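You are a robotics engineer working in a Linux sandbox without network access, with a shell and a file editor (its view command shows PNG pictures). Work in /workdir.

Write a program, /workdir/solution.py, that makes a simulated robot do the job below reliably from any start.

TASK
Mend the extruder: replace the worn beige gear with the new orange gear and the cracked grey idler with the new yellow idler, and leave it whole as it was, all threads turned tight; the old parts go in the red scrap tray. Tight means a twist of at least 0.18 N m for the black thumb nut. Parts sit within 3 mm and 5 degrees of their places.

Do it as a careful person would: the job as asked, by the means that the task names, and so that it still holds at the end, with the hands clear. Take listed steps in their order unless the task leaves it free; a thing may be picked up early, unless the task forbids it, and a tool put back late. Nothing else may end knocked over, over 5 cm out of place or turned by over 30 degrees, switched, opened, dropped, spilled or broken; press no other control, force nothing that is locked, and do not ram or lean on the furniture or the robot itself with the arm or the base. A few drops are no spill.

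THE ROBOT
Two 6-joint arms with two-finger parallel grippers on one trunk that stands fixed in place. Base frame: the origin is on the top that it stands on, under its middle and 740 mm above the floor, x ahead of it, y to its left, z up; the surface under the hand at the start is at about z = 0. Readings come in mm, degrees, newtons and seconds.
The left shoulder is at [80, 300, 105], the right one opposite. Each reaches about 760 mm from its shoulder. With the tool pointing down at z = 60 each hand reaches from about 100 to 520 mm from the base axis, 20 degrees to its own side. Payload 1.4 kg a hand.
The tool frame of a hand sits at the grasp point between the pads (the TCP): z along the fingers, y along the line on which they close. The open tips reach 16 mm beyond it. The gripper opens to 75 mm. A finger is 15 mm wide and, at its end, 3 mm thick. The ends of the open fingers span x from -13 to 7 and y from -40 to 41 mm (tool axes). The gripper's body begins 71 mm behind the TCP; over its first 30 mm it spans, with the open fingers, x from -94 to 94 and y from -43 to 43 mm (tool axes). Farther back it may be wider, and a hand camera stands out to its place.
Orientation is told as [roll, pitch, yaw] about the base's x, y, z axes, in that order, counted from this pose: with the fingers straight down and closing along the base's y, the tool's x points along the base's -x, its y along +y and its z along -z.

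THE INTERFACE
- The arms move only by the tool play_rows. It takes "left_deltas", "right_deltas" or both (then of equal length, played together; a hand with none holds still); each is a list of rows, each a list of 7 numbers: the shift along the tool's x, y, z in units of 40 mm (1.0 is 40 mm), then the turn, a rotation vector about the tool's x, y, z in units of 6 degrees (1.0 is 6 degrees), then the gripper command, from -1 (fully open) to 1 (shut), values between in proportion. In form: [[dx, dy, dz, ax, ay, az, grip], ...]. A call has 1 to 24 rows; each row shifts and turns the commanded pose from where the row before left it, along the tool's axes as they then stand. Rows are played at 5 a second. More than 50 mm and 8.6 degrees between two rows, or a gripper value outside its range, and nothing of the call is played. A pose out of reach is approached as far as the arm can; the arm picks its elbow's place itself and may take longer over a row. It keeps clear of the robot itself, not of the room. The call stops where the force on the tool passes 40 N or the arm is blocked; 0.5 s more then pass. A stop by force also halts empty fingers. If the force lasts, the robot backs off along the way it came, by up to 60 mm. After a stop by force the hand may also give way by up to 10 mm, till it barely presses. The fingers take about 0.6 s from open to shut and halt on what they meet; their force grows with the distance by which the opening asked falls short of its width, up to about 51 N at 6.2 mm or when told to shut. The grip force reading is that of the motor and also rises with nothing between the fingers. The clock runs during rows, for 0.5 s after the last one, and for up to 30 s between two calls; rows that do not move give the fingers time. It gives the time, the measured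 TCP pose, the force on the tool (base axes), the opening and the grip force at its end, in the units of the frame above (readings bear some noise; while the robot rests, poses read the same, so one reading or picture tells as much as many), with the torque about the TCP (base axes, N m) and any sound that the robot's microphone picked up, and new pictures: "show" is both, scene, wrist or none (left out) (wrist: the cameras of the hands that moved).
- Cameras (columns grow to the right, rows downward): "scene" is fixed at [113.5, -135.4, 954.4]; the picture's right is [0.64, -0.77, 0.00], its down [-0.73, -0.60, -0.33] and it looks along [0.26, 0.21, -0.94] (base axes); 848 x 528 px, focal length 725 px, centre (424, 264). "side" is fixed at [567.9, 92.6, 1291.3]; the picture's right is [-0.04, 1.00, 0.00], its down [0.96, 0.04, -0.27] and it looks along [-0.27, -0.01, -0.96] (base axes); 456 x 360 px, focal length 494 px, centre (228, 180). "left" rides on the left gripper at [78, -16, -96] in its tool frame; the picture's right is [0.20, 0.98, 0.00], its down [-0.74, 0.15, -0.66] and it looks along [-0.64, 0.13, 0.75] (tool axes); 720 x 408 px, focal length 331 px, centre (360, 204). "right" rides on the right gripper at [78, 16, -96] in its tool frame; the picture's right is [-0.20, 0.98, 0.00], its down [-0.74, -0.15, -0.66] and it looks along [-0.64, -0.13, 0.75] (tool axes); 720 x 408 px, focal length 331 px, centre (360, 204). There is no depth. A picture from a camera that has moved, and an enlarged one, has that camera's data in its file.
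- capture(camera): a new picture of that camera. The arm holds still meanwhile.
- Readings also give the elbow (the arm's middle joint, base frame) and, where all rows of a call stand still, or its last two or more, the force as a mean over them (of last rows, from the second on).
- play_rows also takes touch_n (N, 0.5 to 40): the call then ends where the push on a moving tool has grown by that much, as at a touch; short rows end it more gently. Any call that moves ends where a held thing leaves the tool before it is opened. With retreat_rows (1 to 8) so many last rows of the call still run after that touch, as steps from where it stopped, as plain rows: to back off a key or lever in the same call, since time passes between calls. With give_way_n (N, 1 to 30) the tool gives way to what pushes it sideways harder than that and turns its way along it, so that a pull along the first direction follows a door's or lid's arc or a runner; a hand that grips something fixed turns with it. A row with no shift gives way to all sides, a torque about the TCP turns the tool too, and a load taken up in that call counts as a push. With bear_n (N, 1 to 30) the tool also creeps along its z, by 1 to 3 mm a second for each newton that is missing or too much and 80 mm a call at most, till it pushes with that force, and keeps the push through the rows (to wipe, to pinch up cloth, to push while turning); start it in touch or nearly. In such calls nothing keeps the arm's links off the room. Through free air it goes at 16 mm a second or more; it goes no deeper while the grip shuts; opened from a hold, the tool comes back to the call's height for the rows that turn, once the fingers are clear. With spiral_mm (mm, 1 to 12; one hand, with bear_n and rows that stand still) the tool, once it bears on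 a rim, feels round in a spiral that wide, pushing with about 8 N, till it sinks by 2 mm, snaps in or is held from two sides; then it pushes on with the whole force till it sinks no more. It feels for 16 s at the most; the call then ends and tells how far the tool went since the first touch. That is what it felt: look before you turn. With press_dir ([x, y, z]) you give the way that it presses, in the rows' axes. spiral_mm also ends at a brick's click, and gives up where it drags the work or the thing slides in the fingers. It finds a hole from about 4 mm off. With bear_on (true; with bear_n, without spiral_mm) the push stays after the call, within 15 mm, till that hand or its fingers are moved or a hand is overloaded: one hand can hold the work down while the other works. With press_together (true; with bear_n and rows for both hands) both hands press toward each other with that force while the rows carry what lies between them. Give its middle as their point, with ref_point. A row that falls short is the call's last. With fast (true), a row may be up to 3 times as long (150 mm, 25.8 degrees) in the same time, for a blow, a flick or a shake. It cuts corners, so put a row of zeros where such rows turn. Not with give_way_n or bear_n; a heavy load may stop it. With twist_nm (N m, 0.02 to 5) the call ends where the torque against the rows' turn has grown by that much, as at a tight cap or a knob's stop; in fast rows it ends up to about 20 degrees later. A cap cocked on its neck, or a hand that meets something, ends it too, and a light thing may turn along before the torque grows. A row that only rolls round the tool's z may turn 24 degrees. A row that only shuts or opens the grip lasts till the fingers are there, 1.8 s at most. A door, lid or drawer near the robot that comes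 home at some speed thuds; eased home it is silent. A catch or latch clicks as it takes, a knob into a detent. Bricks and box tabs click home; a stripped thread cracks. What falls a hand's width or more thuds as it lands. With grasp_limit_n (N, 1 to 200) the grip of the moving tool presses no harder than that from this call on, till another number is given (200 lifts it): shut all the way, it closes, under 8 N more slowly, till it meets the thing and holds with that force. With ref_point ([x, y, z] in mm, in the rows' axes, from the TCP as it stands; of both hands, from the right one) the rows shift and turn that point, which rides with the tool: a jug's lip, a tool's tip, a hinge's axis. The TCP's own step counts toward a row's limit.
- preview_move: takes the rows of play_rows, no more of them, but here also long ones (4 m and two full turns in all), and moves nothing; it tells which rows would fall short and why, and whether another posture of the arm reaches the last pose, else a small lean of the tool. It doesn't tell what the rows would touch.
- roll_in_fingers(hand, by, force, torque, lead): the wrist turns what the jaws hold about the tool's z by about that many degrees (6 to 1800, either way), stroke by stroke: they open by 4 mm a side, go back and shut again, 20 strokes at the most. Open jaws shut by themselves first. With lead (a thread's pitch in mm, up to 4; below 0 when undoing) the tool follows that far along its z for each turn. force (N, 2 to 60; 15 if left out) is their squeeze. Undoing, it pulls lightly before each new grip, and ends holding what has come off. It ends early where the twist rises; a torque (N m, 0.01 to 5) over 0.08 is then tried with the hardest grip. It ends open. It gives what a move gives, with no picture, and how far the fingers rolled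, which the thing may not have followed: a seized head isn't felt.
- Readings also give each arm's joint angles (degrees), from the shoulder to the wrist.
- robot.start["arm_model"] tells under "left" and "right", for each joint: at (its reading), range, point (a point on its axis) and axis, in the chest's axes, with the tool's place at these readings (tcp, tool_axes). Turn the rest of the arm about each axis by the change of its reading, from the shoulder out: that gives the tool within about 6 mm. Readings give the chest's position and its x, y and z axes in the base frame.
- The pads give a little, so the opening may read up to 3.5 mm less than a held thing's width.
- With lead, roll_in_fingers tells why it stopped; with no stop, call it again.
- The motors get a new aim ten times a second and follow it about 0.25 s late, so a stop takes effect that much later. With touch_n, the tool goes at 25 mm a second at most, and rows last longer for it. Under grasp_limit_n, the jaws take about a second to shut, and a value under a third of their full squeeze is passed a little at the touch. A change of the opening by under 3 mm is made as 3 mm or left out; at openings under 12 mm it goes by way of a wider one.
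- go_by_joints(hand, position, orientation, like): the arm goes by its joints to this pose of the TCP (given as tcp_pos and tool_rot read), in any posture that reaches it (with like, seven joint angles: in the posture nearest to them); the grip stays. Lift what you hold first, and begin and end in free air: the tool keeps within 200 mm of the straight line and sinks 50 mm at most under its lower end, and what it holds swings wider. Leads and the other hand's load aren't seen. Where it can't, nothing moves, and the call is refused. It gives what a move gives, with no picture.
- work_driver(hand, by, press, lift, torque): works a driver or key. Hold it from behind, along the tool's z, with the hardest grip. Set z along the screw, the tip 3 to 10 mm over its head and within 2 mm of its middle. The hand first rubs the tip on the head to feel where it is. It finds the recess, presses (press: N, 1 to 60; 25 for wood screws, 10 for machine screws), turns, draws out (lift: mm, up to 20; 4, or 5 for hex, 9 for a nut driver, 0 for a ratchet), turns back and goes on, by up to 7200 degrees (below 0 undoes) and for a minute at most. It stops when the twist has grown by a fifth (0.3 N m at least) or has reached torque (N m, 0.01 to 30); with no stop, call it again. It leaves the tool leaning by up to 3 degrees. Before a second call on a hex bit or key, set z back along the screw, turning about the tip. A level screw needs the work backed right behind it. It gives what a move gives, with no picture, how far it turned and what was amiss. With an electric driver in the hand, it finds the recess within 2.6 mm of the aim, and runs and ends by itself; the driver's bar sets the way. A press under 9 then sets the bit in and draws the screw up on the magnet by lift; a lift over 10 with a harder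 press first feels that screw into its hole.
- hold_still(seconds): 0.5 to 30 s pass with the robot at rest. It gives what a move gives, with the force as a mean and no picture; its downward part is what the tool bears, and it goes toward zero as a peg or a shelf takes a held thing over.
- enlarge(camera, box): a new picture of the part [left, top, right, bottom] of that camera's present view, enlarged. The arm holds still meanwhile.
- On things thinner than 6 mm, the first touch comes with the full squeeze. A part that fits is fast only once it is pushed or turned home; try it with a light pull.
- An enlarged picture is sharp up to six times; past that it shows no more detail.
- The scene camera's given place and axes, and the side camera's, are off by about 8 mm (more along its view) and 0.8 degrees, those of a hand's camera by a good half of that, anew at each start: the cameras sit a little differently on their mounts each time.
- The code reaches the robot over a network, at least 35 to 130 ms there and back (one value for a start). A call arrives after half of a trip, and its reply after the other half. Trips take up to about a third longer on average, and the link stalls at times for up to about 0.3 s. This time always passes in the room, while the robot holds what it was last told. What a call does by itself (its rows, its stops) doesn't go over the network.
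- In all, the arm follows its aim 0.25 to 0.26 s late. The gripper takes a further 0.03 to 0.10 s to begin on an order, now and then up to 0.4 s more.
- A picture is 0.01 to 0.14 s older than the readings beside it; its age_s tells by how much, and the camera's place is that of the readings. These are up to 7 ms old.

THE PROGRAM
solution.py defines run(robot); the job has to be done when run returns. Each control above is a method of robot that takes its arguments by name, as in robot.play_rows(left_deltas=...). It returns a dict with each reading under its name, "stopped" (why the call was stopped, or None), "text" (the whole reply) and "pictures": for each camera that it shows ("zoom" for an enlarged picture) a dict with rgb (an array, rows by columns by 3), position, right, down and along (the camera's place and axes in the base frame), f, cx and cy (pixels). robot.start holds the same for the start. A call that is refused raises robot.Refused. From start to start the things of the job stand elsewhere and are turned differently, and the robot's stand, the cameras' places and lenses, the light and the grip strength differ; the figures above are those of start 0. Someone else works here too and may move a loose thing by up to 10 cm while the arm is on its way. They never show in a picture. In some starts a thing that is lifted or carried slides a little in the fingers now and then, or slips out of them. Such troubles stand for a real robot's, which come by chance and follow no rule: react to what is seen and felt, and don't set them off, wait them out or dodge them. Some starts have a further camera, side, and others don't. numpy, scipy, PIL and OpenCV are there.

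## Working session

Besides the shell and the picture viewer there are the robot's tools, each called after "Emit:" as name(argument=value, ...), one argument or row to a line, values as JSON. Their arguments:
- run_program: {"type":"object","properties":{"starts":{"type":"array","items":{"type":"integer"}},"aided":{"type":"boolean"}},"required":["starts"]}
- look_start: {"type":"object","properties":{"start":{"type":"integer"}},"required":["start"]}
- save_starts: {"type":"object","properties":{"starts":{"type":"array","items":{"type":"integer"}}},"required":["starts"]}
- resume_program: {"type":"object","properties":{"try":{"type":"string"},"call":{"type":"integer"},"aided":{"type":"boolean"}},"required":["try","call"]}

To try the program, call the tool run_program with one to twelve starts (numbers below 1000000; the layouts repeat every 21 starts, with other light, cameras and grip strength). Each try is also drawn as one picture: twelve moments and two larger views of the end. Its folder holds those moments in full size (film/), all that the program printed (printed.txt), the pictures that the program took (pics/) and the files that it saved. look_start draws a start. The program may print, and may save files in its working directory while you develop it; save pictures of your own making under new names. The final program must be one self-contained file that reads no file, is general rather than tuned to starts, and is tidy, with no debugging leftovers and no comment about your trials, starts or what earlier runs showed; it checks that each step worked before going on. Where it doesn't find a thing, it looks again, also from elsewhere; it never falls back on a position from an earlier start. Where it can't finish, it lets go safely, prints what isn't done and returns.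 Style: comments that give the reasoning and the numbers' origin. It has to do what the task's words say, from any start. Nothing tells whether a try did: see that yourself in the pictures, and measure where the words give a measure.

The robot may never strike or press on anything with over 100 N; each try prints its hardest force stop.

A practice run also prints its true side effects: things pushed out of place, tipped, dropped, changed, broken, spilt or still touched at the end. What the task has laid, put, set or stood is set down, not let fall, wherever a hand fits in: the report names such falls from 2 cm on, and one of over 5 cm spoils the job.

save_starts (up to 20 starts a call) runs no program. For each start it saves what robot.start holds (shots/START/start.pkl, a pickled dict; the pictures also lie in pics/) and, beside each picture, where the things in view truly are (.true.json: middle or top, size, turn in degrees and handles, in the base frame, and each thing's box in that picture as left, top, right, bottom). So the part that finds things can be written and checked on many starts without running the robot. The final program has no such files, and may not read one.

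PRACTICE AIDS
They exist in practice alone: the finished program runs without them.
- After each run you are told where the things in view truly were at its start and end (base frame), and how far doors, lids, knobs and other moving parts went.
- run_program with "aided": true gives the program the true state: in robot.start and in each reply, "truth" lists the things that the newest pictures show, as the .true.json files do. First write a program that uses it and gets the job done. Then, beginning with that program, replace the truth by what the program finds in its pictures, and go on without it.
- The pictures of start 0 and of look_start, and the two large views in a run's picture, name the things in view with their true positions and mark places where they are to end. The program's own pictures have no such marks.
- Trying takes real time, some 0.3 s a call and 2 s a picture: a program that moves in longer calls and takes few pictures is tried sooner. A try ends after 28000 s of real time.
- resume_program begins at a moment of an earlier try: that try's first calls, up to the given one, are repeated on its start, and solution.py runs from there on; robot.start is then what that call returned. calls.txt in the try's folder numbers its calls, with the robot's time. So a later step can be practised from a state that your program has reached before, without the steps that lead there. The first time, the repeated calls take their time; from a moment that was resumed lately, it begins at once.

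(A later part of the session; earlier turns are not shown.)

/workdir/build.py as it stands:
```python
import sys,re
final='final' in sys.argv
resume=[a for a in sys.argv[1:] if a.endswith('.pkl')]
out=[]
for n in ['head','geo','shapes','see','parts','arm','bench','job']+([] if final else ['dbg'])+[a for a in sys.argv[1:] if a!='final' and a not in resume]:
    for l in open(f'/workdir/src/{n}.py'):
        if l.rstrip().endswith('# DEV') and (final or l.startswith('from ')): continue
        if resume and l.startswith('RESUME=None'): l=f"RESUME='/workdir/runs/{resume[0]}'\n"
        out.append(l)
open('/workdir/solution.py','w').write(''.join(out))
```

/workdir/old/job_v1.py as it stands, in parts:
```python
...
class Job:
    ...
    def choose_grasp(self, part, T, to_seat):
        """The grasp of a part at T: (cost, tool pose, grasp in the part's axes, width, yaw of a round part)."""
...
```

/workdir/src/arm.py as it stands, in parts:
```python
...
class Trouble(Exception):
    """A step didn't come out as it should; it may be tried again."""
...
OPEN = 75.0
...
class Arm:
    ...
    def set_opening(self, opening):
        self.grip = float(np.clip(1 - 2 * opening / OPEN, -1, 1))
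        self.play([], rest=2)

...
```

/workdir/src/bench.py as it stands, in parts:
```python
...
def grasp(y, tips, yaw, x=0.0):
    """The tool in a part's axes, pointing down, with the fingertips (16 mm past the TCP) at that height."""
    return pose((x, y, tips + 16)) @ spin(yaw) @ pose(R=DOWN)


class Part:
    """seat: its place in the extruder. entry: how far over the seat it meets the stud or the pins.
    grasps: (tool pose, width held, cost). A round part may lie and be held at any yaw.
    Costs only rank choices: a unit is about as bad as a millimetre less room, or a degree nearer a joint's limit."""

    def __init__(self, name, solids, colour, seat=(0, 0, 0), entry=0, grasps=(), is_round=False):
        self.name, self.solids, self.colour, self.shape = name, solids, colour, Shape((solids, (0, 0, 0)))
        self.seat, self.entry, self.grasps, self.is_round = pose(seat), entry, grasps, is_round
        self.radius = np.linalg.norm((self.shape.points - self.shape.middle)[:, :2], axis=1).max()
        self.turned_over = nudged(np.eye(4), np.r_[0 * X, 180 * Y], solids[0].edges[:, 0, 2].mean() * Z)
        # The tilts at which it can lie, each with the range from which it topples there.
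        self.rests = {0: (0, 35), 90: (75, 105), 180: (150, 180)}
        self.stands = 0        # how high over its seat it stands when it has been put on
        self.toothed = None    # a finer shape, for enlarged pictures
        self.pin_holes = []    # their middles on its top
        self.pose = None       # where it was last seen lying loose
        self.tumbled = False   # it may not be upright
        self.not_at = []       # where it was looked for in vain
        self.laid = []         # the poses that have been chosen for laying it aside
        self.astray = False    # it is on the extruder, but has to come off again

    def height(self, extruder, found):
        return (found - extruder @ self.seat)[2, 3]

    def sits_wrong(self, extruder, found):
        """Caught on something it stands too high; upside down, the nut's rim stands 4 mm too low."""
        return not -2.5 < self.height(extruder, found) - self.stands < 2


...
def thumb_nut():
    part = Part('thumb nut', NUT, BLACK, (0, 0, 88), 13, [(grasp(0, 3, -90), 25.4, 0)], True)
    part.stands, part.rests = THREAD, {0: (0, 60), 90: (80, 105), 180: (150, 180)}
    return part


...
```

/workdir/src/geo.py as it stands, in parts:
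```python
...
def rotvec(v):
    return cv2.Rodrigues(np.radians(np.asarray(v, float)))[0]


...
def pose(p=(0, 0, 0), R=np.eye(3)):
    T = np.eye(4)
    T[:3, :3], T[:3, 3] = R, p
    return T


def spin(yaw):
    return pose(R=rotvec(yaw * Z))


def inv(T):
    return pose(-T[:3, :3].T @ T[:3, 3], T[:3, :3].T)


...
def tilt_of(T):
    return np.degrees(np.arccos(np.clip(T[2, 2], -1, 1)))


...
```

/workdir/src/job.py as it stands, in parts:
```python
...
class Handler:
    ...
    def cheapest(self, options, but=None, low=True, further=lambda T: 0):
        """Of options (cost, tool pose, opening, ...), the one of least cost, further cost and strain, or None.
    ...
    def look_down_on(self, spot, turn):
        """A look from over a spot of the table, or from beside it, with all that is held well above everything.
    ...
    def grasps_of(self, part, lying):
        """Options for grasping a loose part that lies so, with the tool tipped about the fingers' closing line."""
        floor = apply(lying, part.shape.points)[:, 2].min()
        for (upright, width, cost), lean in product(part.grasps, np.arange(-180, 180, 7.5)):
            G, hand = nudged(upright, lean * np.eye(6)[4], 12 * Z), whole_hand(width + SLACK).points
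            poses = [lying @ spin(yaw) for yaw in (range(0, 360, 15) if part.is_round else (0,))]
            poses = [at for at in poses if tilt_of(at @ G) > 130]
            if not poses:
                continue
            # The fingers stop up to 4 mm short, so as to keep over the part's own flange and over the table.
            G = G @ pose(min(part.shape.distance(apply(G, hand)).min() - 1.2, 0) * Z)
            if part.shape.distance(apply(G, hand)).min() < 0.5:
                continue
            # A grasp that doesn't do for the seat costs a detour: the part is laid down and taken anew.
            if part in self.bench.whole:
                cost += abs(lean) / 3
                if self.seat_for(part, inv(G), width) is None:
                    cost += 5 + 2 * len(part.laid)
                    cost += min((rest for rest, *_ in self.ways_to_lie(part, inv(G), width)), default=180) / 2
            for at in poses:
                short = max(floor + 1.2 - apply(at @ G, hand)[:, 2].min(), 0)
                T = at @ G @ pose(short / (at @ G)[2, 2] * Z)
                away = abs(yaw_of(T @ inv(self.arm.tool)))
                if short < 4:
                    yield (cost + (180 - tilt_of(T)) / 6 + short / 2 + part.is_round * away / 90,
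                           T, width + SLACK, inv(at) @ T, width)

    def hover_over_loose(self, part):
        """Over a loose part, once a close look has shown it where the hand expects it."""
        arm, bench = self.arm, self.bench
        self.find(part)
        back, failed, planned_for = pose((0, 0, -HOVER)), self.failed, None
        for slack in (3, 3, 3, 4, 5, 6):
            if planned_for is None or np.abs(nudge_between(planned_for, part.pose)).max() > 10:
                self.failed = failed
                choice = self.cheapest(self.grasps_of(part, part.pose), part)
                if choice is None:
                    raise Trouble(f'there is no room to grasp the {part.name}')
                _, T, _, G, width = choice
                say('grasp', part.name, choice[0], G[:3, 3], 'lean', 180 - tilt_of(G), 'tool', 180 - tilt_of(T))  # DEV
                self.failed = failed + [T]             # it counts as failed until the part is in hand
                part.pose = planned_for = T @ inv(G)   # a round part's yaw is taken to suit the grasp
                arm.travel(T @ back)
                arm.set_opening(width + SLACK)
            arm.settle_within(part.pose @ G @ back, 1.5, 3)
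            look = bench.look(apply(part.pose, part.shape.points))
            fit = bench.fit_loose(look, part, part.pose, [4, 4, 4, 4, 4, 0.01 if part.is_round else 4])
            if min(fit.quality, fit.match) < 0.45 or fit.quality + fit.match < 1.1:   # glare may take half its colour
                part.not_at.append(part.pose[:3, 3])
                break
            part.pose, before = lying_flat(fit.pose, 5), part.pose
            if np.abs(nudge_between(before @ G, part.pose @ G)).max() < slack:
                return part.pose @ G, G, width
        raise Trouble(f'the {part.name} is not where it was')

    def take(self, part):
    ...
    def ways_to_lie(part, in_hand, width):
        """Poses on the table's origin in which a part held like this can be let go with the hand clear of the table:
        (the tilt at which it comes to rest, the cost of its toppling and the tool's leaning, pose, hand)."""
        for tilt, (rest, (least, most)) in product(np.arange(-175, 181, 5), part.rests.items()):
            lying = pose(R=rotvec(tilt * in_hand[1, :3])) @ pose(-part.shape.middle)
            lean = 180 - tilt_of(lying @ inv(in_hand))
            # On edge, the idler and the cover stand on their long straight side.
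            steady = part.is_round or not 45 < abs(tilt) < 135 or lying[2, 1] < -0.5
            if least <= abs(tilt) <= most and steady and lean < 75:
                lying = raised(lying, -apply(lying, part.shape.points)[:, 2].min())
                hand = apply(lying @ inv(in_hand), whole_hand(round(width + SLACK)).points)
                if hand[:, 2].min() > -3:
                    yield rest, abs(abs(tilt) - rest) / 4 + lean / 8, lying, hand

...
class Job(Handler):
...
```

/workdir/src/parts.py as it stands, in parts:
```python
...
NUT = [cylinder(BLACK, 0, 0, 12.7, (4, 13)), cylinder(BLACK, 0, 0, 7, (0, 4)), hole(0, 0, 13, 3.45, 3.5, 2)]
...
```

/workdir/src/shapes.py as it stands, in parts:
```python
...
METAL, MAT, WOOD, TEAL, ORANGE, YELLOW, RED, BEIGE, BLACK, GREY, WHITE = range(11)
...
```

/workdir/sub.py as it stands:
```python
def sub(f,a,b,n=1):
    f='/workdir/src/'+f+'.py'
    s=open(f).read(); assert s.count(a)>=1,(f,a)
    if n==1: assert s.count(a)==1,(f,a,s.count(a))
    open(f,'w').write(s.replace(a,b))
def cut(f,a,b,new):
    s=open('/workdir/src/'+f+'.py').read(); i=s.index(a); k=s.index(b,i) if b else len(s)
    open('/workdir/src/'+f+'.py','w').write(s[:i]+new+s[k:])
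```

```bash
cd /workdir && python3 - <<'EOF'
from sub import sub
sub('bench',"""    part = Part('thumb nut', NUT, BLACK, (0, 0, 88), 13, [(grasp(0, 3, -90), 25.4, 0)], True)
""","""    # By its rim. Where it has rolled so near something that there is no room for that, by its faces.
    on_edge = pose((0, 6.5, 12.7), rotvec(90 * X))
    grasps = [(grasp(0, 3, -90), 25.4, 0)] + [(inv(on_edge) @ grasp(0, 4, yaw), 13, 100) for yaw in (0, 180)]
    part = Part('thumb nut', NUT, BLACK, (0, 0, 88), 13, grasps, True)
""")
sub('bench','''class Part:
''','''def by_faces(G):
    """Do the fingers close along the part's own axis?"""
    return abs(G[2, 1]) > 0.7


class Part:
''')
sub('job',"""        for (upright, width, cost), lean in product(part.grasps, np.arange(-180, 180, 7.5)):
""","""        for (upright, width, cost), lean in product(part.grasps, np.arange(-180, 180, 7.5)):
            if lean and by_faces(upright):   # the same as a turn of the part
                continue
""")
sub('job',"""    def hover_over_loose(self, part):
""",'''    def choose_grasp(self, part):
        """The robot reckons its room with the fingers as they stand; if no grasp is left so, they are narrowed."""
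        options = list(self.grasps_of(part, part.pose))
        choice = self.cheapest(options, part)
        openings = sorted({option[2] for option in options if option[2] < OPEN})
        while choice is None:
            if not openings:
                raise Trouble(f'there is no room to grasp the {part.name}')
            opening = openings.pop()
            self.arm.set_opening(opening)
            choice = self.cheapest([option for option in options if option[2] == opening], part)
        return choice

    def hover_over_loose(self, part):
''')
sub('job',"""                choice = self.cheapest(self.grasps_of(part, part.pose), part)
                if choice is None:
                    raise Trouble(f'there is no room to grasp the {part.name}')
                _, T, _, G, width = choice
                say('grasp', part.name, choice[0], G[:3, 3],""","""                _, T, _, G, width = self.choose_grasp(part)
                say('grasp', part.name, width, G[:3, 3],""")
sub('job',"""        for tilt, (rest, (least, most)) in product(np.arange(-175, 181, 5), part.rests.items()):
            lying = pose(R=rotvec(tilt * in_hand[1, :3])) @ pose(-part.shape.middle)
            lean = 180 - tilt_of(lying @ inv(in_hand))
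            # On edge, the idler and the cover stand on their long straight side.
            steady = part.is_round or not 45 < abs(tilt) < 135 or lying[2, 1] < -0.5
            if least <= abs(tilt) <= most and steady and lean < 75:
""","""        for turn, (rest, (least, most)) in product(np.arange(-175, 181, 5), part.rests.items()):
            tilt, lying = abs(turn), pose(R=rotvec(turn * in_hand[1, :3])) @ pose(-part.shape.middle)
            if by_faces(inv(in_hand)):   # it can then only be stood on edge again
                tilt, lying = 90, pose(R=rotvec(90 * X)) @ lying
            lean = 180 - tilt_of(lying @ inv(in_hand))
            # On edge, the idler and the cover stand on their long straight side.
            steady = part.is_round or not 45 < tilt < 135 or lying[2, 1] < -0.5
            if least <= tilt <= most and steady and lean < 75:
""")
sub('job',"abs(abs(tilt) - rest) / 4","abs(tilt - rest) / 4")
EOF
cat > src/exp.py <<'EOF'
def sweep(j):
    b=j.bench; a=j.arm; c=a.chain; nut=b.nut; nut.tumbled=True; b.new_gear.pose=None
    import collections
    rows=collections.Counter()
    pm=j.robot.r.preview_move
    def preview(**k):
        r=pm(**k); m=re.search(r'row (\d+): the arm would meet', r['text']); rows[int(m[1]) if m else 0]+=1; return r
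    j.robot.preview_move=preview
    for p in ((101,188),(60,180),(115,240),(125,300),(145,300),(115,359),(68,-25),(70,20),(30,70),(0,130)):
      try: look=j.look_down_on(np.array([*p,12.]),0)
      except Trouble as e: look=None; say('SWEEP trouble',e)
      say('SWEEP aim',p,a.aim.round(0),look is not None)
      for yaw in (None,0,45,90,135):
        rows.clear(); t=time.time()
        if a.opening<70: a.set_opening(OPEN)
        nut.pose=pose((*p,0)) if yaw is None else pose((*p,12.7))@spin(yaw)@pose(R=rotvec(90*X))@pose((0,0,-8))
        try: ch=j.choose_grasp(nut)
        except Trouble: ch=None
        say('SWEEP',p,yaw,ch and (round(ch[0]),ch[4],round(a.opening)),dict(rows),round(time.time()-t))
    raise SystemExit
Job.mend=sweep
EOF
python3 build.py 064_start95/ck129.pkl exp
```

```text
(no output)
```

Emit:
resume_program(
  try="064_start95",
  call=129,
  aided=true,
)

```text
start 95: the program ran to its end; ended at 473 s after 566 calls; force stops 0; side effects: none; picture: runs/069_start95/film.png
truly, at the start (base frame, mm): orange gear middle [184.0, 184.0, 12.0], turned 14.0 degrees; yellow idler middle [365.0, 323.0, 11.0], turned 44.0 degrees; extruder cover middle [280.0, 120.0, 84.0], turned -90.0 degrees; black thumb nut middle [280.0, 130.0, 94.0], turned -90.0 degrees; worn beige gear middle [280.0, 130.0, 67.0], turned -90.0 degrees; cracked grey idler middle [280.0, 155.0, 73.0], turned -90.0 degrees; red scrap tray top [295.0, -28.0, 4.0], turned -90.0 degrees; fan bridge middle [425.0, -330.0, 23.0], turned -90.0 degrees; bridge rest middle [425.0, -330.0, 6.0], turned -90.0 degrees; stepper driver middle [340.0, -178.0, 18.0], turned -90.0 degrees; controller leaflet middle [579.0, -330.0, 133.0], turned -90.0 degrees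; spares board middle [256.0, 317.0, 11.0], turned -87.0 degrees; stepper driver middle [290.0, -178.0, 18.0], turned -90.0 degrees; stepper driver middle [340.0, -126.0, 18.0], turned -90.0 degrees; driver holder middle [290.0, -152.0, 6.0], turned -90.0 degrees; extruder leaflet middle [603.0, 218.0, 133.0], turned -87.0 degrees
truly, at the end (base frame, mm): orange gear middle [184.0, 184.0, 12.0], turned 14.0 degrees; yellow idler middle [365.0, 323.0, 11.0], turned 44.0 degrees; extruder cover middle [280.0, 120.0, 84.0], turned -90.0 degrees; black thumb nut middle [180.0, 72.0, 7.0], turned -157.0 degrees; worn beige gear middle [280.0, 130.0, 67.0], turned -90.0 degrees; cracked grey idler middle [280.0, 155.0, 73.0], turned -90.0 degrees; red scrap tray top [295.0, -28.0, 4.0], turned -90.0 degrees; fan bridge middle [425.0, -330.0, 23.0], turned -90.0 degrees; bridge rest middle [425.0, -330.0, 6.0], turned -90.0 degrees; stepper driver middle [340.0, -178.0, 18.0], turned -90.0 degrees; controller leaflet middle [579.0, -330.0, 133.0], turned -90.0 degrees; stepper driver middle [290.0, -178.0, 18.0], turned -90.0 degrees; stepper driver middle [340.0, -126.0, 18.0], turned -90.0 degrees; driver holder middle [290.0, -152.0, 6.0], turned -90.0 degrees; stepper driver middle [290.0, -126.0, 18.0], turned -90.0 degrees; steel thumb nut middle [235.0, -178.0, 13.0], turned -90.0 degrees
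truly, parts that move: motor pinion turns from 0 (shut) to 360 (open) degrees: 0 at the start, 0 to 0 on the way, 0 at the end
```

```bash
cd /workdir && cp old/v11/solution_final.py solution.py; d=$(ls -d runs/069*); grep SWEEP $d/log.txt
```

```text
SWEEP aim (101, 188) [ 53. -29. 125.  82.  90.  56.] True
SWEEP (101, 188) None (4, 25.4, 75) {14: 25, 16: 1, 13: 1, 19: 1} 7
SWEEP (101, 188) 0 (34, 25.4, 75) {20: 3} 1
SWEEP (101, 188) 45 (35, 25.4, 75) {0: 3} 1
SWEEP (101, 188) 90 (158, 13, 75) {14: 34, 13: 2, 20: 1} 9
SWEEP (101, 188) 135 (45, 25.4, 41) {13: 2, 14: 39, 15: 8, 17: 1} 12
SWEEP aim (60, 180) [ 75. -27. 124.  81.  90.  48.] True
SWEEP (60, 180) None (23, 25.4, 75) {14: 57, 15: 1, 20: 1, 0: 1} 14
SWEEP (60, 180) 0 (35, 25.4, 75) {17: 1} 1
SWEEP (60, 180) 45 None {14: 29, 12: 2, 15: 1} 9
SWEEP (60, 180) 90 None {14: 75, 15: 3} 17
SWEEP (60, 180) 135 (45, 25.4, 42) {14: 15, 15: 2, 17: 2} 6
SWEEP aim (115, 240) [ 27. -27. 124.  81.  90.  60.] True
SWEEP (115, 240) None None {14: 2} 5
SWEEP (115, 240) 0 (45, 25.4, 42) {14: 3, 16: 1} 4
SWEEP (115, 240) 45 None {} 3
SWEEP (115, 240) 90 (44, 25.4, 41) {15: 1, 14: 1, 16: 1} 4
SWEEP (115, 240) 135 (33, 25.4, 41) {13: 7, 14: 2, 16: 1, 15: 1} 5
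SWEEP aim (125, 300) [ 16. -23. 122.  79.  90.  49.] True
SWEEP (125, 300) None None {} 4
SWEEP (125, 300) 0 None {} 4
SWEEP (125, 300) 45 None {} 4
SWEEP (125, 300) 90 None {} 4
SWEEP (125, 300) 135 None {} 4
SWEEP aim (145, 300) [  1. -30. 125.  82.  90.  64.] True
SWEEP (145, 300) None (27, 25.4, 75) {0: 1, 19: 2, 16: 1} 3
SWEEP (145, 300) 0 (44, 25.4, 75) {13: 8, 16: 2} 3
SWEEP (145, 300) 45 (34, 25.4, 75) {16: 2} 1
SWEEP (145, 300) 90 (31, 25.4, 75) {19: 1} 1
SWEEP (145, 300) 135 (33, 25.4, 75) {0: 1} 1
SWEEP aim (115, 359) [-15. -37. 129.  82.  88.  78.] True
SWEEP (115, 359) None (27, 25.4, 41) {14: 5, 15: 2, 16: 1} 6
SWEEP (115, 359) 0 (44, 25.4, 41) {14: 2, 19: 1} 4
SWEEP (115, 359) 45 (35, 25.4, 41) {13: 7, 14: 1, 15: 1, 16: 1} 4
SWEEP (115, 359) 90 (45, 25.4, 75) {13: 1, 16: 1} 2
SWEEP (115, 359) 135 (31, 25.4, 41) {14: 1, 16: 1} 2
SWEEP aim (68, -25) [78. 15. 87. 76. 90. 21.] True
SWEEP (68, -25) None None {} 3
SWEEP (68, -25) 0 None {} 4
SWEEP (68, -25) 45 (44, 25.4, 75) {20: 1} 1
SWEEP (68, -25) 90 (34, 25.4, 75) {19: 1} 1
SWEEP (68, -25) 135 None {} 3
SWEEP aim (70, 20) [76.  7. 96. 74. 90. 19.] True
SWEEP (70, 20) None (27, 25.4, 75) {19: 1, 0: 1} 2
SWEEP (70, 20) 0 None {} 3
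SWEEP (70, 20) 45 None {} 3
SWEEP (70, 20) 90 (33, 25.4, 75) {19: 1} 2
SWEEP (70, 20) 135 (32, 25.4, 75) {19: 1, 16: 1} 1
SWEEP aim (30, 70) [ 77.  -5. 109.  75.  90.  50.] True
SWEEP (30, 70) None (27, 25.4, 75) {18: 1, 19: 2, 15: 2, 14: 1} 3
SWEEP (30, 70) 0 (101, 25.4, 75) {18: 2, 15: 2} 1
SWEEP (30, 70) 45 (162, 13, 75) {19: 1} 1
SWEEP (30, 70) 90 None {15: 2} 3
SWEEP (30, 70) 135 (31, 25.4, 75) {19: 1} 1
SWEEP aim (0, 130) [ 97. -17. 118.  77.  90.  70.] True
SWEEP (0, 130) None (2, 25.4, 75) {18: 1, 21: 3, 17: 1, 0: 1} 1
SWEEP (0, 130) 0 (46, 25.4, 75) {15: 1, 21: 1, 12: 1, 0: 1} 1
SWEEP (0, 130) 45 (39, 25.4, 75) {21: 1, 19: 1, 0: 2} 1
SWEEP (0, 130) 90 (34, 25.4, 75) {15: 3, 17: 4, 14: 3, 16: 1, 20: 1, 21: 1} 2
SWEEP (0, 130) 135 (41, 25.4, 75) {14: 2, 13: 1, 15: 1, 20: 1, 17: 1} 1
```

```bash
cd /workdir; cat lg3.sh; for r in 045_start101 045_start105 045_start102; do echo $r; grep -E "CHECKPOINT|DROPPED|Trouble|TROUBLE" runs/$r/log.txt | cut -c1-130 | head -14; grep -c . runs/$r/printed.txt; head -4 runs/$r/printed.txt; done
```

```text
grep -nE "CHECKPOINT|TROUBLE|^grasp|^aside|down on|in hand|sight|holes.*[0-9]|truth" runs/$1/log.txt | awk '/truth/{if (int($NF/15)==p) next; p=int($NF/15)} {print}' | cut -c1-${3:-130} | head -${2:-70}
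045_start101
CHECKPOINT call 35 t 54.70 stack ['old gear', 'old idler', 'cover', 'thumb nut'] held None real 51.12
CHECKPOINT call 115 t 216.50 stack ['old gear', 'old idler', 'cover'] held thumb nut real 223.81
DROPPED ('thumb nut', 16) tcp [276.6  228.08 153.96]
TROUBLE it slipped out of the fingers 
CHECKPOINT call 120 t 221.70 stack ['old gear', 'old idler', 'cover'] held thumb nut real 229.53
TROUBLE there is no room to grasp the thumb nut 
CHECKPOINT call 160 t 291.50 stack ['old gear', 'old idler', 'cover'] held None real 299.20
TROUBLE there is no room to grasp the thumb nut 
CHECKPOINT call 171 t 303.00 stack ['old gear', 'old idler', 'cover'] held None real 310.82
TROUBLE there is no room to grasp the thumb nut 
CHECKPOINT call 182 t 314.10 stack ['old gear', 'old idler', 'cover'] held None real 321.72
DROPPED ('cover', 12) tcp [284.2  335.01 156.83]
TROUBLE it slipped out of the fingers 
CHECKPOINT call 197 t 340.60 stack ['old gear', 'old idler'] held cover real 340.72
21
Trouble: it slipped out of the fingers
Trouble: there is no room to grasp the thumb nut
Trouble: there is no room to grasp the thumb nut
Trouble: there is no room to grasp the thumb nut
045_start105
CHECKPOINT call 36 t 59.40 stack ['old gear', 'old idler', 'cover', 'thumb nut'] held None real 50.16
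CHECKPOINT call 119 t 235.90 stack ['old gear', 'old idler', 'cover'] held thumb nut real 247.84
DROPPED ('thumb nut', 12) tcp [261.36  73.96 160.38]
TROUBLE it slipped out of the fingers 
CHECKPOINT call 122 t 242.70 stack ['old gear', 'old idler', 'cover'] held thumb nut real 256.36
TROUBLE the thumb nut is not where it was 
CHECKPOINT call 149 t 283.40 stack ['old gear', 'old idler', 'cover'] held None real 286.97
TROUBLE the thumb nut was not found 
CHECKPOINT call 213 t 393.70 stack ['old gear', 'old idler', 'cover'] held None real 401.95
TROUBLE the thumb nut was not found 
CHECKPOINT call 275 t 502.30 stack ['old gear', 'old idler', 'cover'] held None real 514.04
DROPPED ('cover', 15) tcp [276.53  90.4  155.63]
TROUBLE it slipped out of the fingers 
CHECKPOINT call 287 t 537.50 stack ['old gear', 'old idler'] held cover real 534.60
24
Trouble: it slipped out of the fingers
Trouble: the thumb nut is not where it was
Trouble: the thumb nut was not found
Trouble: the thumb nut was not found
045_start102
CHECKPOINT call 36 t 55.60 stack ['old gear', 'old idler', 'cover', 'thumb nut'] held None real 51.95
CHECKPOINT call 116 t 216.50 stack ['old gear', 'old idler', 'cover'] held thumb nut real 232.11
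DROPPED ('thumb nut', 17) tcp [240.63 133.75 154.43]
TROUBLE it slipped out of the fingers 
CHECKPOINT call 125 t 223.80 stack ['old gear', 'old idler', 'cover'] held thumb nut real 243.60
CHECKPOINT call 152 t 254.20 stack ['old gear', 'old idler', 'cover'] held thumb nut real 275.47
CHECKPOINT call 173 t 276.60 stack ['old gear', 'old idler', 'cover'] held None real 303.82
CHECKPOINT call 188 t 298.20 stack ['old gear', 'old idler'] held cover real 322.46
DROPPED ('cover', 18) tcp [104.84 101.29 155.3 ]
TROUBLE it slipped out of the fingers 
CHECKPOINT call 200 t 303.20 stack ['old gear', 'old idler'] held cover real 329.68
TROUBLE there is no room to grasp the cover 
CHECKPOINT call 275 t 356.80 stack ['old gear', 'old idler'] held None real 392.92
TROUBLE there is no room to grasp the cover 
20
Trouble: it slipped out of the fingers
Trouble: it slipped out of the fingers
Trouble: there is no room to grasp the cover
Trouble: there is no room to grasp the cover
```

```bash
cd /workdir && cat > src/exp.py <<'EOF'
_restore=restore
def restore(job):
    job=_restore(job); count=[0]
    _step=job.step
    def step():
        count[0]+=1
        if count[0]>4: raise SystemExit
        if not job.bench.held: job.take(job.bench.nut)
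        else: _step()
    job.step=step
    return job
EOF
python3 build.py 045_start101/ck160.pkl exp
```

```text
(no output)
```

Emit:
resume_program(
  try="045_start101",
  call=160,
  aided=true,
)

```text
start 101: the program ran to its end; ended at 648 s after 221 calls; force stops 0; side effects: ext scrap was pushed out of place; picture: runs/070_start101/film.png
truly, at the start (base frame, mm): orange gear middle [287.0, 409.0, 19.0], turned 106.0 degrees; yellow idler middle [124.0, 496.0, 6.0], turned 10.0 degrees; extruder cover middle [280.0, 320.0, 84.0], turned -90.0 degrees; black thumb nut middle [280.0, 330.0, 94.0], turned -90.0 degrees; worn beige gear middle [280.0, 330.0, 67.0], turned -90.0 degrees; cracked grey idler middle [280.0, 355.0, 73.0], turned -90.0 degrees; red scrap tray top [295.0, 172.0, 4.0], turned -90.0 degrees; black terminal plug middle [354.0, -308.0, 18.0], turned -90.0 degrees; motor pinion middle [280.0, 295.0, 60.0], turned to 0.0 degrees (shut 0.0, open 360.0); green terminal plug middle [312.0, -282.0, 18.0], turned -90.0 degrees; orange terminal plug middle [312.0, -334.0, 18.0], turned -90.0 degrees; plug holder middle [290.0, -308.0, 8.0], turned -90.0 degrees; grey relay middle [268.0, -282.0, 23.0], turned -90.0 degrees; memory stick middle [268.0, -334.0, 28.0], turned -90.0 degrees; red scrap tray middle [295.0, 172.0, 12.0], turned -90.0 degrees; fan bridge middle [425.0, -130.0, 23.0], turned -90.0 degrees
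truly, at the end (base frame, mm): orange gear middle [287.0, 409.0, 19.0], turned 106.0 degrees; yellow idler middle [124.0, 496.0, 6.0], turned 10.0 degrees; extruder cover middle [280.0, 320.0, 84.0], turned -90.0 degrees; black thumb nut middle [113.0, 106.0, 16.0], turned 180.0 degrees; worn beige gear middle [280.0, 330.0, 67.0], turned -90.0 degrees; cracked grey idler middle [280.0, 355.0, 73.0], turned -90.0 degrees; red scrap tray top [183.0, 146.0, 4.0], turned -90.0 degrees; black terminal plug middle [354.0, -308.0, 18.0], turned -90.0 degrees; red scrap tray middle [183.0, 146.0, 12.0], turned -90.0 degrees; plug holder middle [290.0, -308.0, 8.0], turned -90.0 degrees; grey relay middle [268.0, -282.0, 23.0], turned -90.0 degrees; steel thumb nut middle [234.0, 70.0, 13.0], turned -89.0 degrees; steel thumb nut middle [235.0, 19.0, 13.0], turned -89.0 degrees; fan bridge middle [425.0, -130.0, 23.0], turned -90.0 degrees; red fuse middle [228.0, -282.0, 16.0], turned -90.0 degrees; blue fuse middle [228.0, -334.0, 16.0], turned -90.0 degrees
truly, parts that move: motor pinion turns from 0 (shut) to 360 (open) degrees: 0 at the start, 0 to 0 on the way, 0 at the end
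Trouble: the fingers did not close on the thumb nut
Trouble: the thumb nut is not where it was
Trouble: the thumb nut is not where it was
Trouble: the fingers did not close on the thumb nut
```

```bash
cd /workdir && sh lg3.sh 070_start101 150 40; python3 build.py
```

```text
2:  truth black thumb nut [222.0, 144.0,
3:  truth orange gear [287.0, 409.0, 19.
4:  truth black thumb nut [222.0, 144.0,
6:  truth orange gear [287.0, 409.0, 19.
7:  truth black thumb nut [222.0, 144.0,
9:  truth orange gear [287.0, 409.0, 19.
10:  truth black thumb nut [222.0, 144.0
12:  truth orange gear [287.0, 409.0, 19
13:  truth black thumb nut [222.0, 144.0
15:  truth orange gear [287.0, 409.0, 19
16:  truth black thumb nut [222.0, 144.0
18:  truth orange gear [287.0, 409.0, 19
19:  truth black thumb nut [222.0, 144.0
38:down on thumb nut 0.28 [582.34 273.11
39:  truth orange gear [287.0, 409.0, 19
40:  truth black thumb nut [222.0, 144.0
41:  truth orange gear [287.0, 409.0, 19
42:  truth black thumb nut [222.0, 144.0
44:  truth orange gear [287.0, 409.0, 19
45:  truth black thumb nut [222.0, 144.0
47:  truth orange gear [287.0, 409.0, 19
48:  truth black thumb nut [222.0, 144.0
50:  truth orange gear [287.0, 409.0, 19
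51:  truth black thumb nut [222.0, 144.0
53:  truth orange gear [287.0, 409.0, 19
54:  truth black thumb nut [222.0, 144.0
56:  truth orange gear [287.0, 409.0, 19
57:  truth black thumb nut [222.0, 144.0
59:  truth orange gear [287.0, 409.0, 19
60:  truth black thumb nut [222.0, 144.0
95:down on thumb nut 0.19 [570.2  319.5 
96:  truth orange gear [287.0, 409.0, 19
97:  truth black thumb nut [222.0, 144.0
99:  truth orange gear [287.0, 409.0, 19
100:  truth black thumb nut [222.0, 144.
102:  truth orange gear [287.0, 409.0, 1
103:  truth black thumb nut [222.0, 144.
105:  truth orange gear [287.0, 409.0, 1
106:  truth black thumb nut [222.0, 144.
108:  truth orange gear [287.0, 409.0, 1
109:  truth black thumb nut [222.0, 144.
111:  truth orange gear [287.0, 409.0, 1
112:  truth black thumb nut [222.0, 144.
114:  truth orange gear [287.0, 409.0, 1
115:  truth black thumb nut [222.0, 144.
117:  truth orange gear [287.0, 409.0, 1
118:  truth black thumb nut [222.0, 144.
120:  truth orange gear [287.0, 409.0, 1
121:  truth black thumb nut [222.0, 144.
123:  truth orange gear [287.0, 409.0, 1
124:  truth black thumb nut [222.0, 144.
126:  truth orange gear [287.0, 409.0, 1
127:  truth black thumb nut [222.0, 144.
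129:  truth orange gear [287.0, 409.0, 1
130:  truth black thumb nut [222.0, 144.
132:  truth orange gear [287.0, 409.0, 1
133:  truth black thumb nut [222.0, 144.
135:  truth orange gear [287.0, 409.0, 1
136:  truth black thumb nut [222.0, 144.
138:  truth orange gear [287.0, 409.0, 1
139:  truth black thumb nut [222.0, 144.
141:  truth orange gear [287.0, 409.0, 1
142:  truth black thumb nut [222.0, 144.
144:sight thumb nut 0.63 [618.73 284.   
145:  truth orange gear [287.0, 409.0, 1
146:  truth black thumb nut [222.0, 144.
147:  truth orange gear [287.0, 409.0, 1
148:  truth black thumb nut [222.0, 144.
150:  truth orange gear [287.0, 409.0, 1
151:  truth black thumb nut [222.0, 144.
153:  truth orange gear [287.0, 409.0, 1
154:  truth black thumb nut [222.0, 144.
156:  truth orange gear [287.0, 409.0, 1
157:  truth black thumb nut [222.0, 144.
159:  truth orange gear [287.0, 409.0, 1
160:  truth black thumb nut [222.0, 144.
179:down on thumb nut 0.19 [575.12 281.6
180:  truth orange gear [287.0, 409.0, 1
181:  truth black thumb nut [222.0, 144.
182:  truth orange gear [287.0, 409.0, 1
183:  truth black thumb nut [222.0, 144.
185:  truth orange gear [287.0, 409.0, 1
186:  truth black thumb nut [222.0, 144.
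188:  truth orange gear [287.0, 409.0, 1
189:  truth black thumb nut [222.0, 144.
191:  truth orange gear [287.0, 409.0, 1
192:  truth black thumb nut [222.0, 144.
194:  truth orange gear [287.0, 409.0, 1
195:  truth black thumb nut [222.0, 144.
197:  truth orange gear [287.0, 409.0, 1
198:  truth black thumb nut [222.0, 144.
233:down on thumb nut 0.17 [573.73 268.9
234:  truth orange gear [287.0, 409.0, 1
235:  truth black thumb nut [222.0, 144.
237:  truth orange gear [287.0, 409.0, 1
238:  truth black thumb nut [222.0, 144.
240:  truth orange gear [287.0, 409.0, 1
241:  truth black thumb nut [222.0, 144.
243:  truth orange gear [287.0, 409.0, 1
244:  truth black thumb nut [222.0, 144.
246:  truth orange gear [287.0, 409.0, 1
247:  truth black thumb nut [222.0, 144.
249:  truth orange gear [287.0, 409.0, 1
250:  truth black thumb nut [222.0, 144.
252:  truth orange gear [287.0, 409.0, 1
253:  truth black thumb nut [222.0, 144.
255:  truth orange gear [287.0, 409.0, 1
256:  truth black thumb nut [222.0, 144.
258:  truth orange gear [287.0, 409.0, 1
259:  truth black thumb nut [222.0, 144.
261:  truth orange gear [287.0, 409.0, 1
262:  truth black thumb nut [222.0, 144.
264:  truth orange gear [287.0, 409.0, 1
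265:  truth black thumb nut [222.0, 144.
267:  truth orange gear [287.0, 409.0, 1
268:  truth black thumb nut [222.0, 144.
270:  truth orange gear [287.0, 409.0, 1
271:  truth black thumb nut [222.0, 144.
273:  truth orange gear [287.0, 409.0, 1
274:  truth black thumb nut [222.0, 144.
276:  truth orange gear [287.0, 409.0, 1
277:  truth black thumb nut [222.0, 144.
279:  truth orange gear [287.0, 409.0, 1
280:  truth black thumb nut [222.0, 144.
282:sight thumb nut 0.44 [224.7  145.17 
283:  truth orange gear [287.0, 409.0, 1
284:  truth black thumb nut [222.0, 144.
285:  truth orange gear [287.0, 409.0, 1
286:  truth black thumb nut [222.0, 144.
288:  truth orange gear [287.0, 409.0, 1
289:  truth black thumb nut [222.0, 144.
291:  truth orange gear [287.0, 409.0, 1
292:  truth black thumb nut [222.0, 144.
294:  truth orange gear [287.0, 409.0, 1
295:  truth black thumb nut [222.0, 144.
297:  truth orange gear [287.0, 409.0, 1
298:  truth black thumb nut [222.0, 144.
300:  truth orange gear [287.0, 409.0, 1
301:  truth black thumb nut [222.0, 144.
368:down on thumb nut 0.51 [220.45 138.3
369:  truth orange gear [287.0, 409.0, 1
370:  truth black thumb nut [222.0, 144.
371:  truth orange gear [287.0, 409.0, 1
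372:  truth black thumb nut [222.0, 144.
377:down on, closer 0.85 [220.49 138.39 
378:  truth orange gear [287.0, 409.0, 1
379:  truth black thumb nut [222.0, 144.
380:  truth orange gear [287.0, 409.0, 1
381:  truth black thumb nut [222.0, 144.
382:grasp thumb nut 25.40 [-0.   11.09 1
```

Emit:
run_program(
  starts=[116,26],
)

```text
start 116: the program ran to its end; ended at 864 s after 540 calls; force stops 0; side effects: none; picture: runs/071_start116/film.png
truly, at the start (base frame, mm): orange gear middle [184.0, 184.0, 12.0], turned 14.0 degrees; yellow idler middle [365.0, 323.0, 11.0], turned 44.0 degrees; extruder cover middle [280.0, 120.0, 84.0], turned -90.0 degrees; black thumb nut middle [280.0, 130.0, 94.0], turned -90.0 degrees; worn beige gear middle [280.0, 130.0, 67.0], turned -90.0 degrees; cracked grey idler middle [280.0, 155.0, 73.0], turned -90.0 degrees; red scrap tray top [295.0, -28.0, 4.0], turned -90.0 degrees; fan bridge middle [425.0, -330.0, 23.0], turned -90.0 degrees; bridge rest middle [425.0, -330.0, 6.0], turned -90.0 degrees; stepper driver middle [340.0, -178.0, 18.0], turned -90.0 degrees; controller leaflet middle [579.0, -330.0, 133.0], turned -90.0 degrees; spares board middle [256.0, 317.0, 11.0], turned -87.0 degrees; stepper driver middle [290.0, -178.0, 18.0], turned -90.0 degrees; stepper driver middle [340.0, -126.0, 18.0], turned -90.0 degrees; driver holder middle [290.0, -152.0, 6.0], turned -90.0 degrees; extruder leaflet middle [603.0, 218.0, 133.0], turned -87.0 degrees
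truly, at the end (base frame, mm): orange gear middle [280.0, 130.0, 67.0], turned -143.0 degrees; yellow idler middle [280.0, 155.0, 73.0], turned -90.0 degrees; extruder cover middle [280.0, 120.0, 84.0], turned -90.0 degrees; black thumb nut middle [280.0, 130.0, 95.0], turned -127.0 degrees; worn beige gear middle [248.0, -27.0, 16.0], turned 5.0 degrees; cracked grey idler middle [317.0, -36.0, 10.0], turned -89.0 degrees; red scrap tray top [295.0, -28.0, 4.0], turned -90.0 degrees; fan bridge middle [425.0, -330.0, 23.0], turned -90.0 degrees; bridge rest middle [425.0, -330.0, 6.0], turned -90.0 degrees; stepper driver middle [340.0, -178.0, 18.0], turned -90.0 degrees; controller leaflet middle [579.0, -330.0, 133.0], turned -90.0 degrees; stepper driver middle [290.0, -178.0, 18.0], turned -90.0 degrees; stepper driver middle [340.0, -126.0, 18.0], turned -90.0 degrees; motor pinion middle [280.0, 95.0, 60.0], turned to -1.6 degrees (shut 0.0, open 360.0); driver holder middle [290.0, -152.0, 6.0], turned -90.0 degrees; stepper driver middle [290.0, -126.0, 18.0], turned -90.0 degrees
truly, parts that move: motor pinion turns from 0 (shut) to 360 (open) degrees: 0 at the start, -1.6 to 0 on the way, -1.6 at the end
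Trouble: it slipped out of the fingers
Done.

start 26: the program ran to its end; ended at 837 s after 501 calls; force stops 0; side effects: none; picture: runs/071_start26/film.png
truly, at the start (base frame, mm): orange gear middle [237.0, 359.0, 21.0], turned 38.0 degrees; yellow idler middle [199.0, 130.0, 6.0], turned 175.0 degrees; extruder cover middle [280.0, 120.0, 84.0], turned -90.0 degrees; black thumb nut middle [280.0, 130.0, 94.0], turned -90.0 degrees; worn beige gear middle [280.0, 130.0, 67.0], turned -90.0 degrees; cracked grey idler middle [280.0, 155.0, 73.0], turned -90.0 degrees; red scrap tray top [295.0, -28.0, 4.0], turned -90.0 degrees; fan bridge middle [425.0, -330.0, 23.0], turned -90.0 degrees; bridge rest middle [425.0, -330.0, 6.0], turned -90.0 degrees; spares board middle [304.0, 317.0, 11.0], turned -102.0 degrees; stepper driver middle [340.0, -178.0, 18.0], turned -90.0 degrees; controller leaflet middle [579.0, -330.0, 133.0], turned -90.0 degrees; stepper driver middle [290.0, -178.0, 18.0], turned -90.0 degrees; stepper driver middle [340.0, -126.0, 18.0], turned -90.0 degrees; driver holder middle [290.0, -152.0, 6.0], turned -90.0 degrees; stepper driver middle [290.0, -126.0, 18.0], turned -90.0 degrees
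truly, at the end (base frame, mm): orange gear middle [280.0, 130.0, 67.0], turned -112.0 degrees; yellow idler middle [280.0, 155.0, 73.0], turned -90.0 degrees; extruder cover middle [280.0, 120.0, 84.0], turned -90.0 degrees; black thumb nut middle [280.0, 130.0, 95.0], turned -155.0 degrees; worn beige gear middle [254.0, -19.0, 16.0], turned -5.0 degrees; cracked grey idler middle [320.0, -29.0, 10.0], turned -90.0 degrees; red scrap tray top [295.0, -28.0, 4.0], turned -90.0 degrees; fan bridge middle [425.0, -330.0, 23.0], turned -90.0 degrees; bridge rest middle [425.0, -330.0, 6.0], turned -90.0 degrees; stepper driver middle [340.0, -178.0, 18.0], turned -90.0 degrees; controller leaflet middle [579.0, -330.0, 133.0], turned -90.0 degrees; stepper driver middle [290.0, -178.0, 18.0], turned -90.0 degrees; stepper driver middle [340.0, -126.0, 18.0], turned -90.0 degrees; driver holder middle [290.0, -152.0, 6.0], turned -90.0 degrees; motor pinion middle [280.0, 95.0, 60.0], turned to 0.0 degrees (shut 0.0, open 360.0); stepper driver middle [290.0, -126.0, 18.0], turned -90.0 degrees
truly, parts that move: motor pinion turns from 0 (shut) to 360 (open) degrees: 0 at the start, 0 to 0 on the way, 0 at the end
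Done.
```

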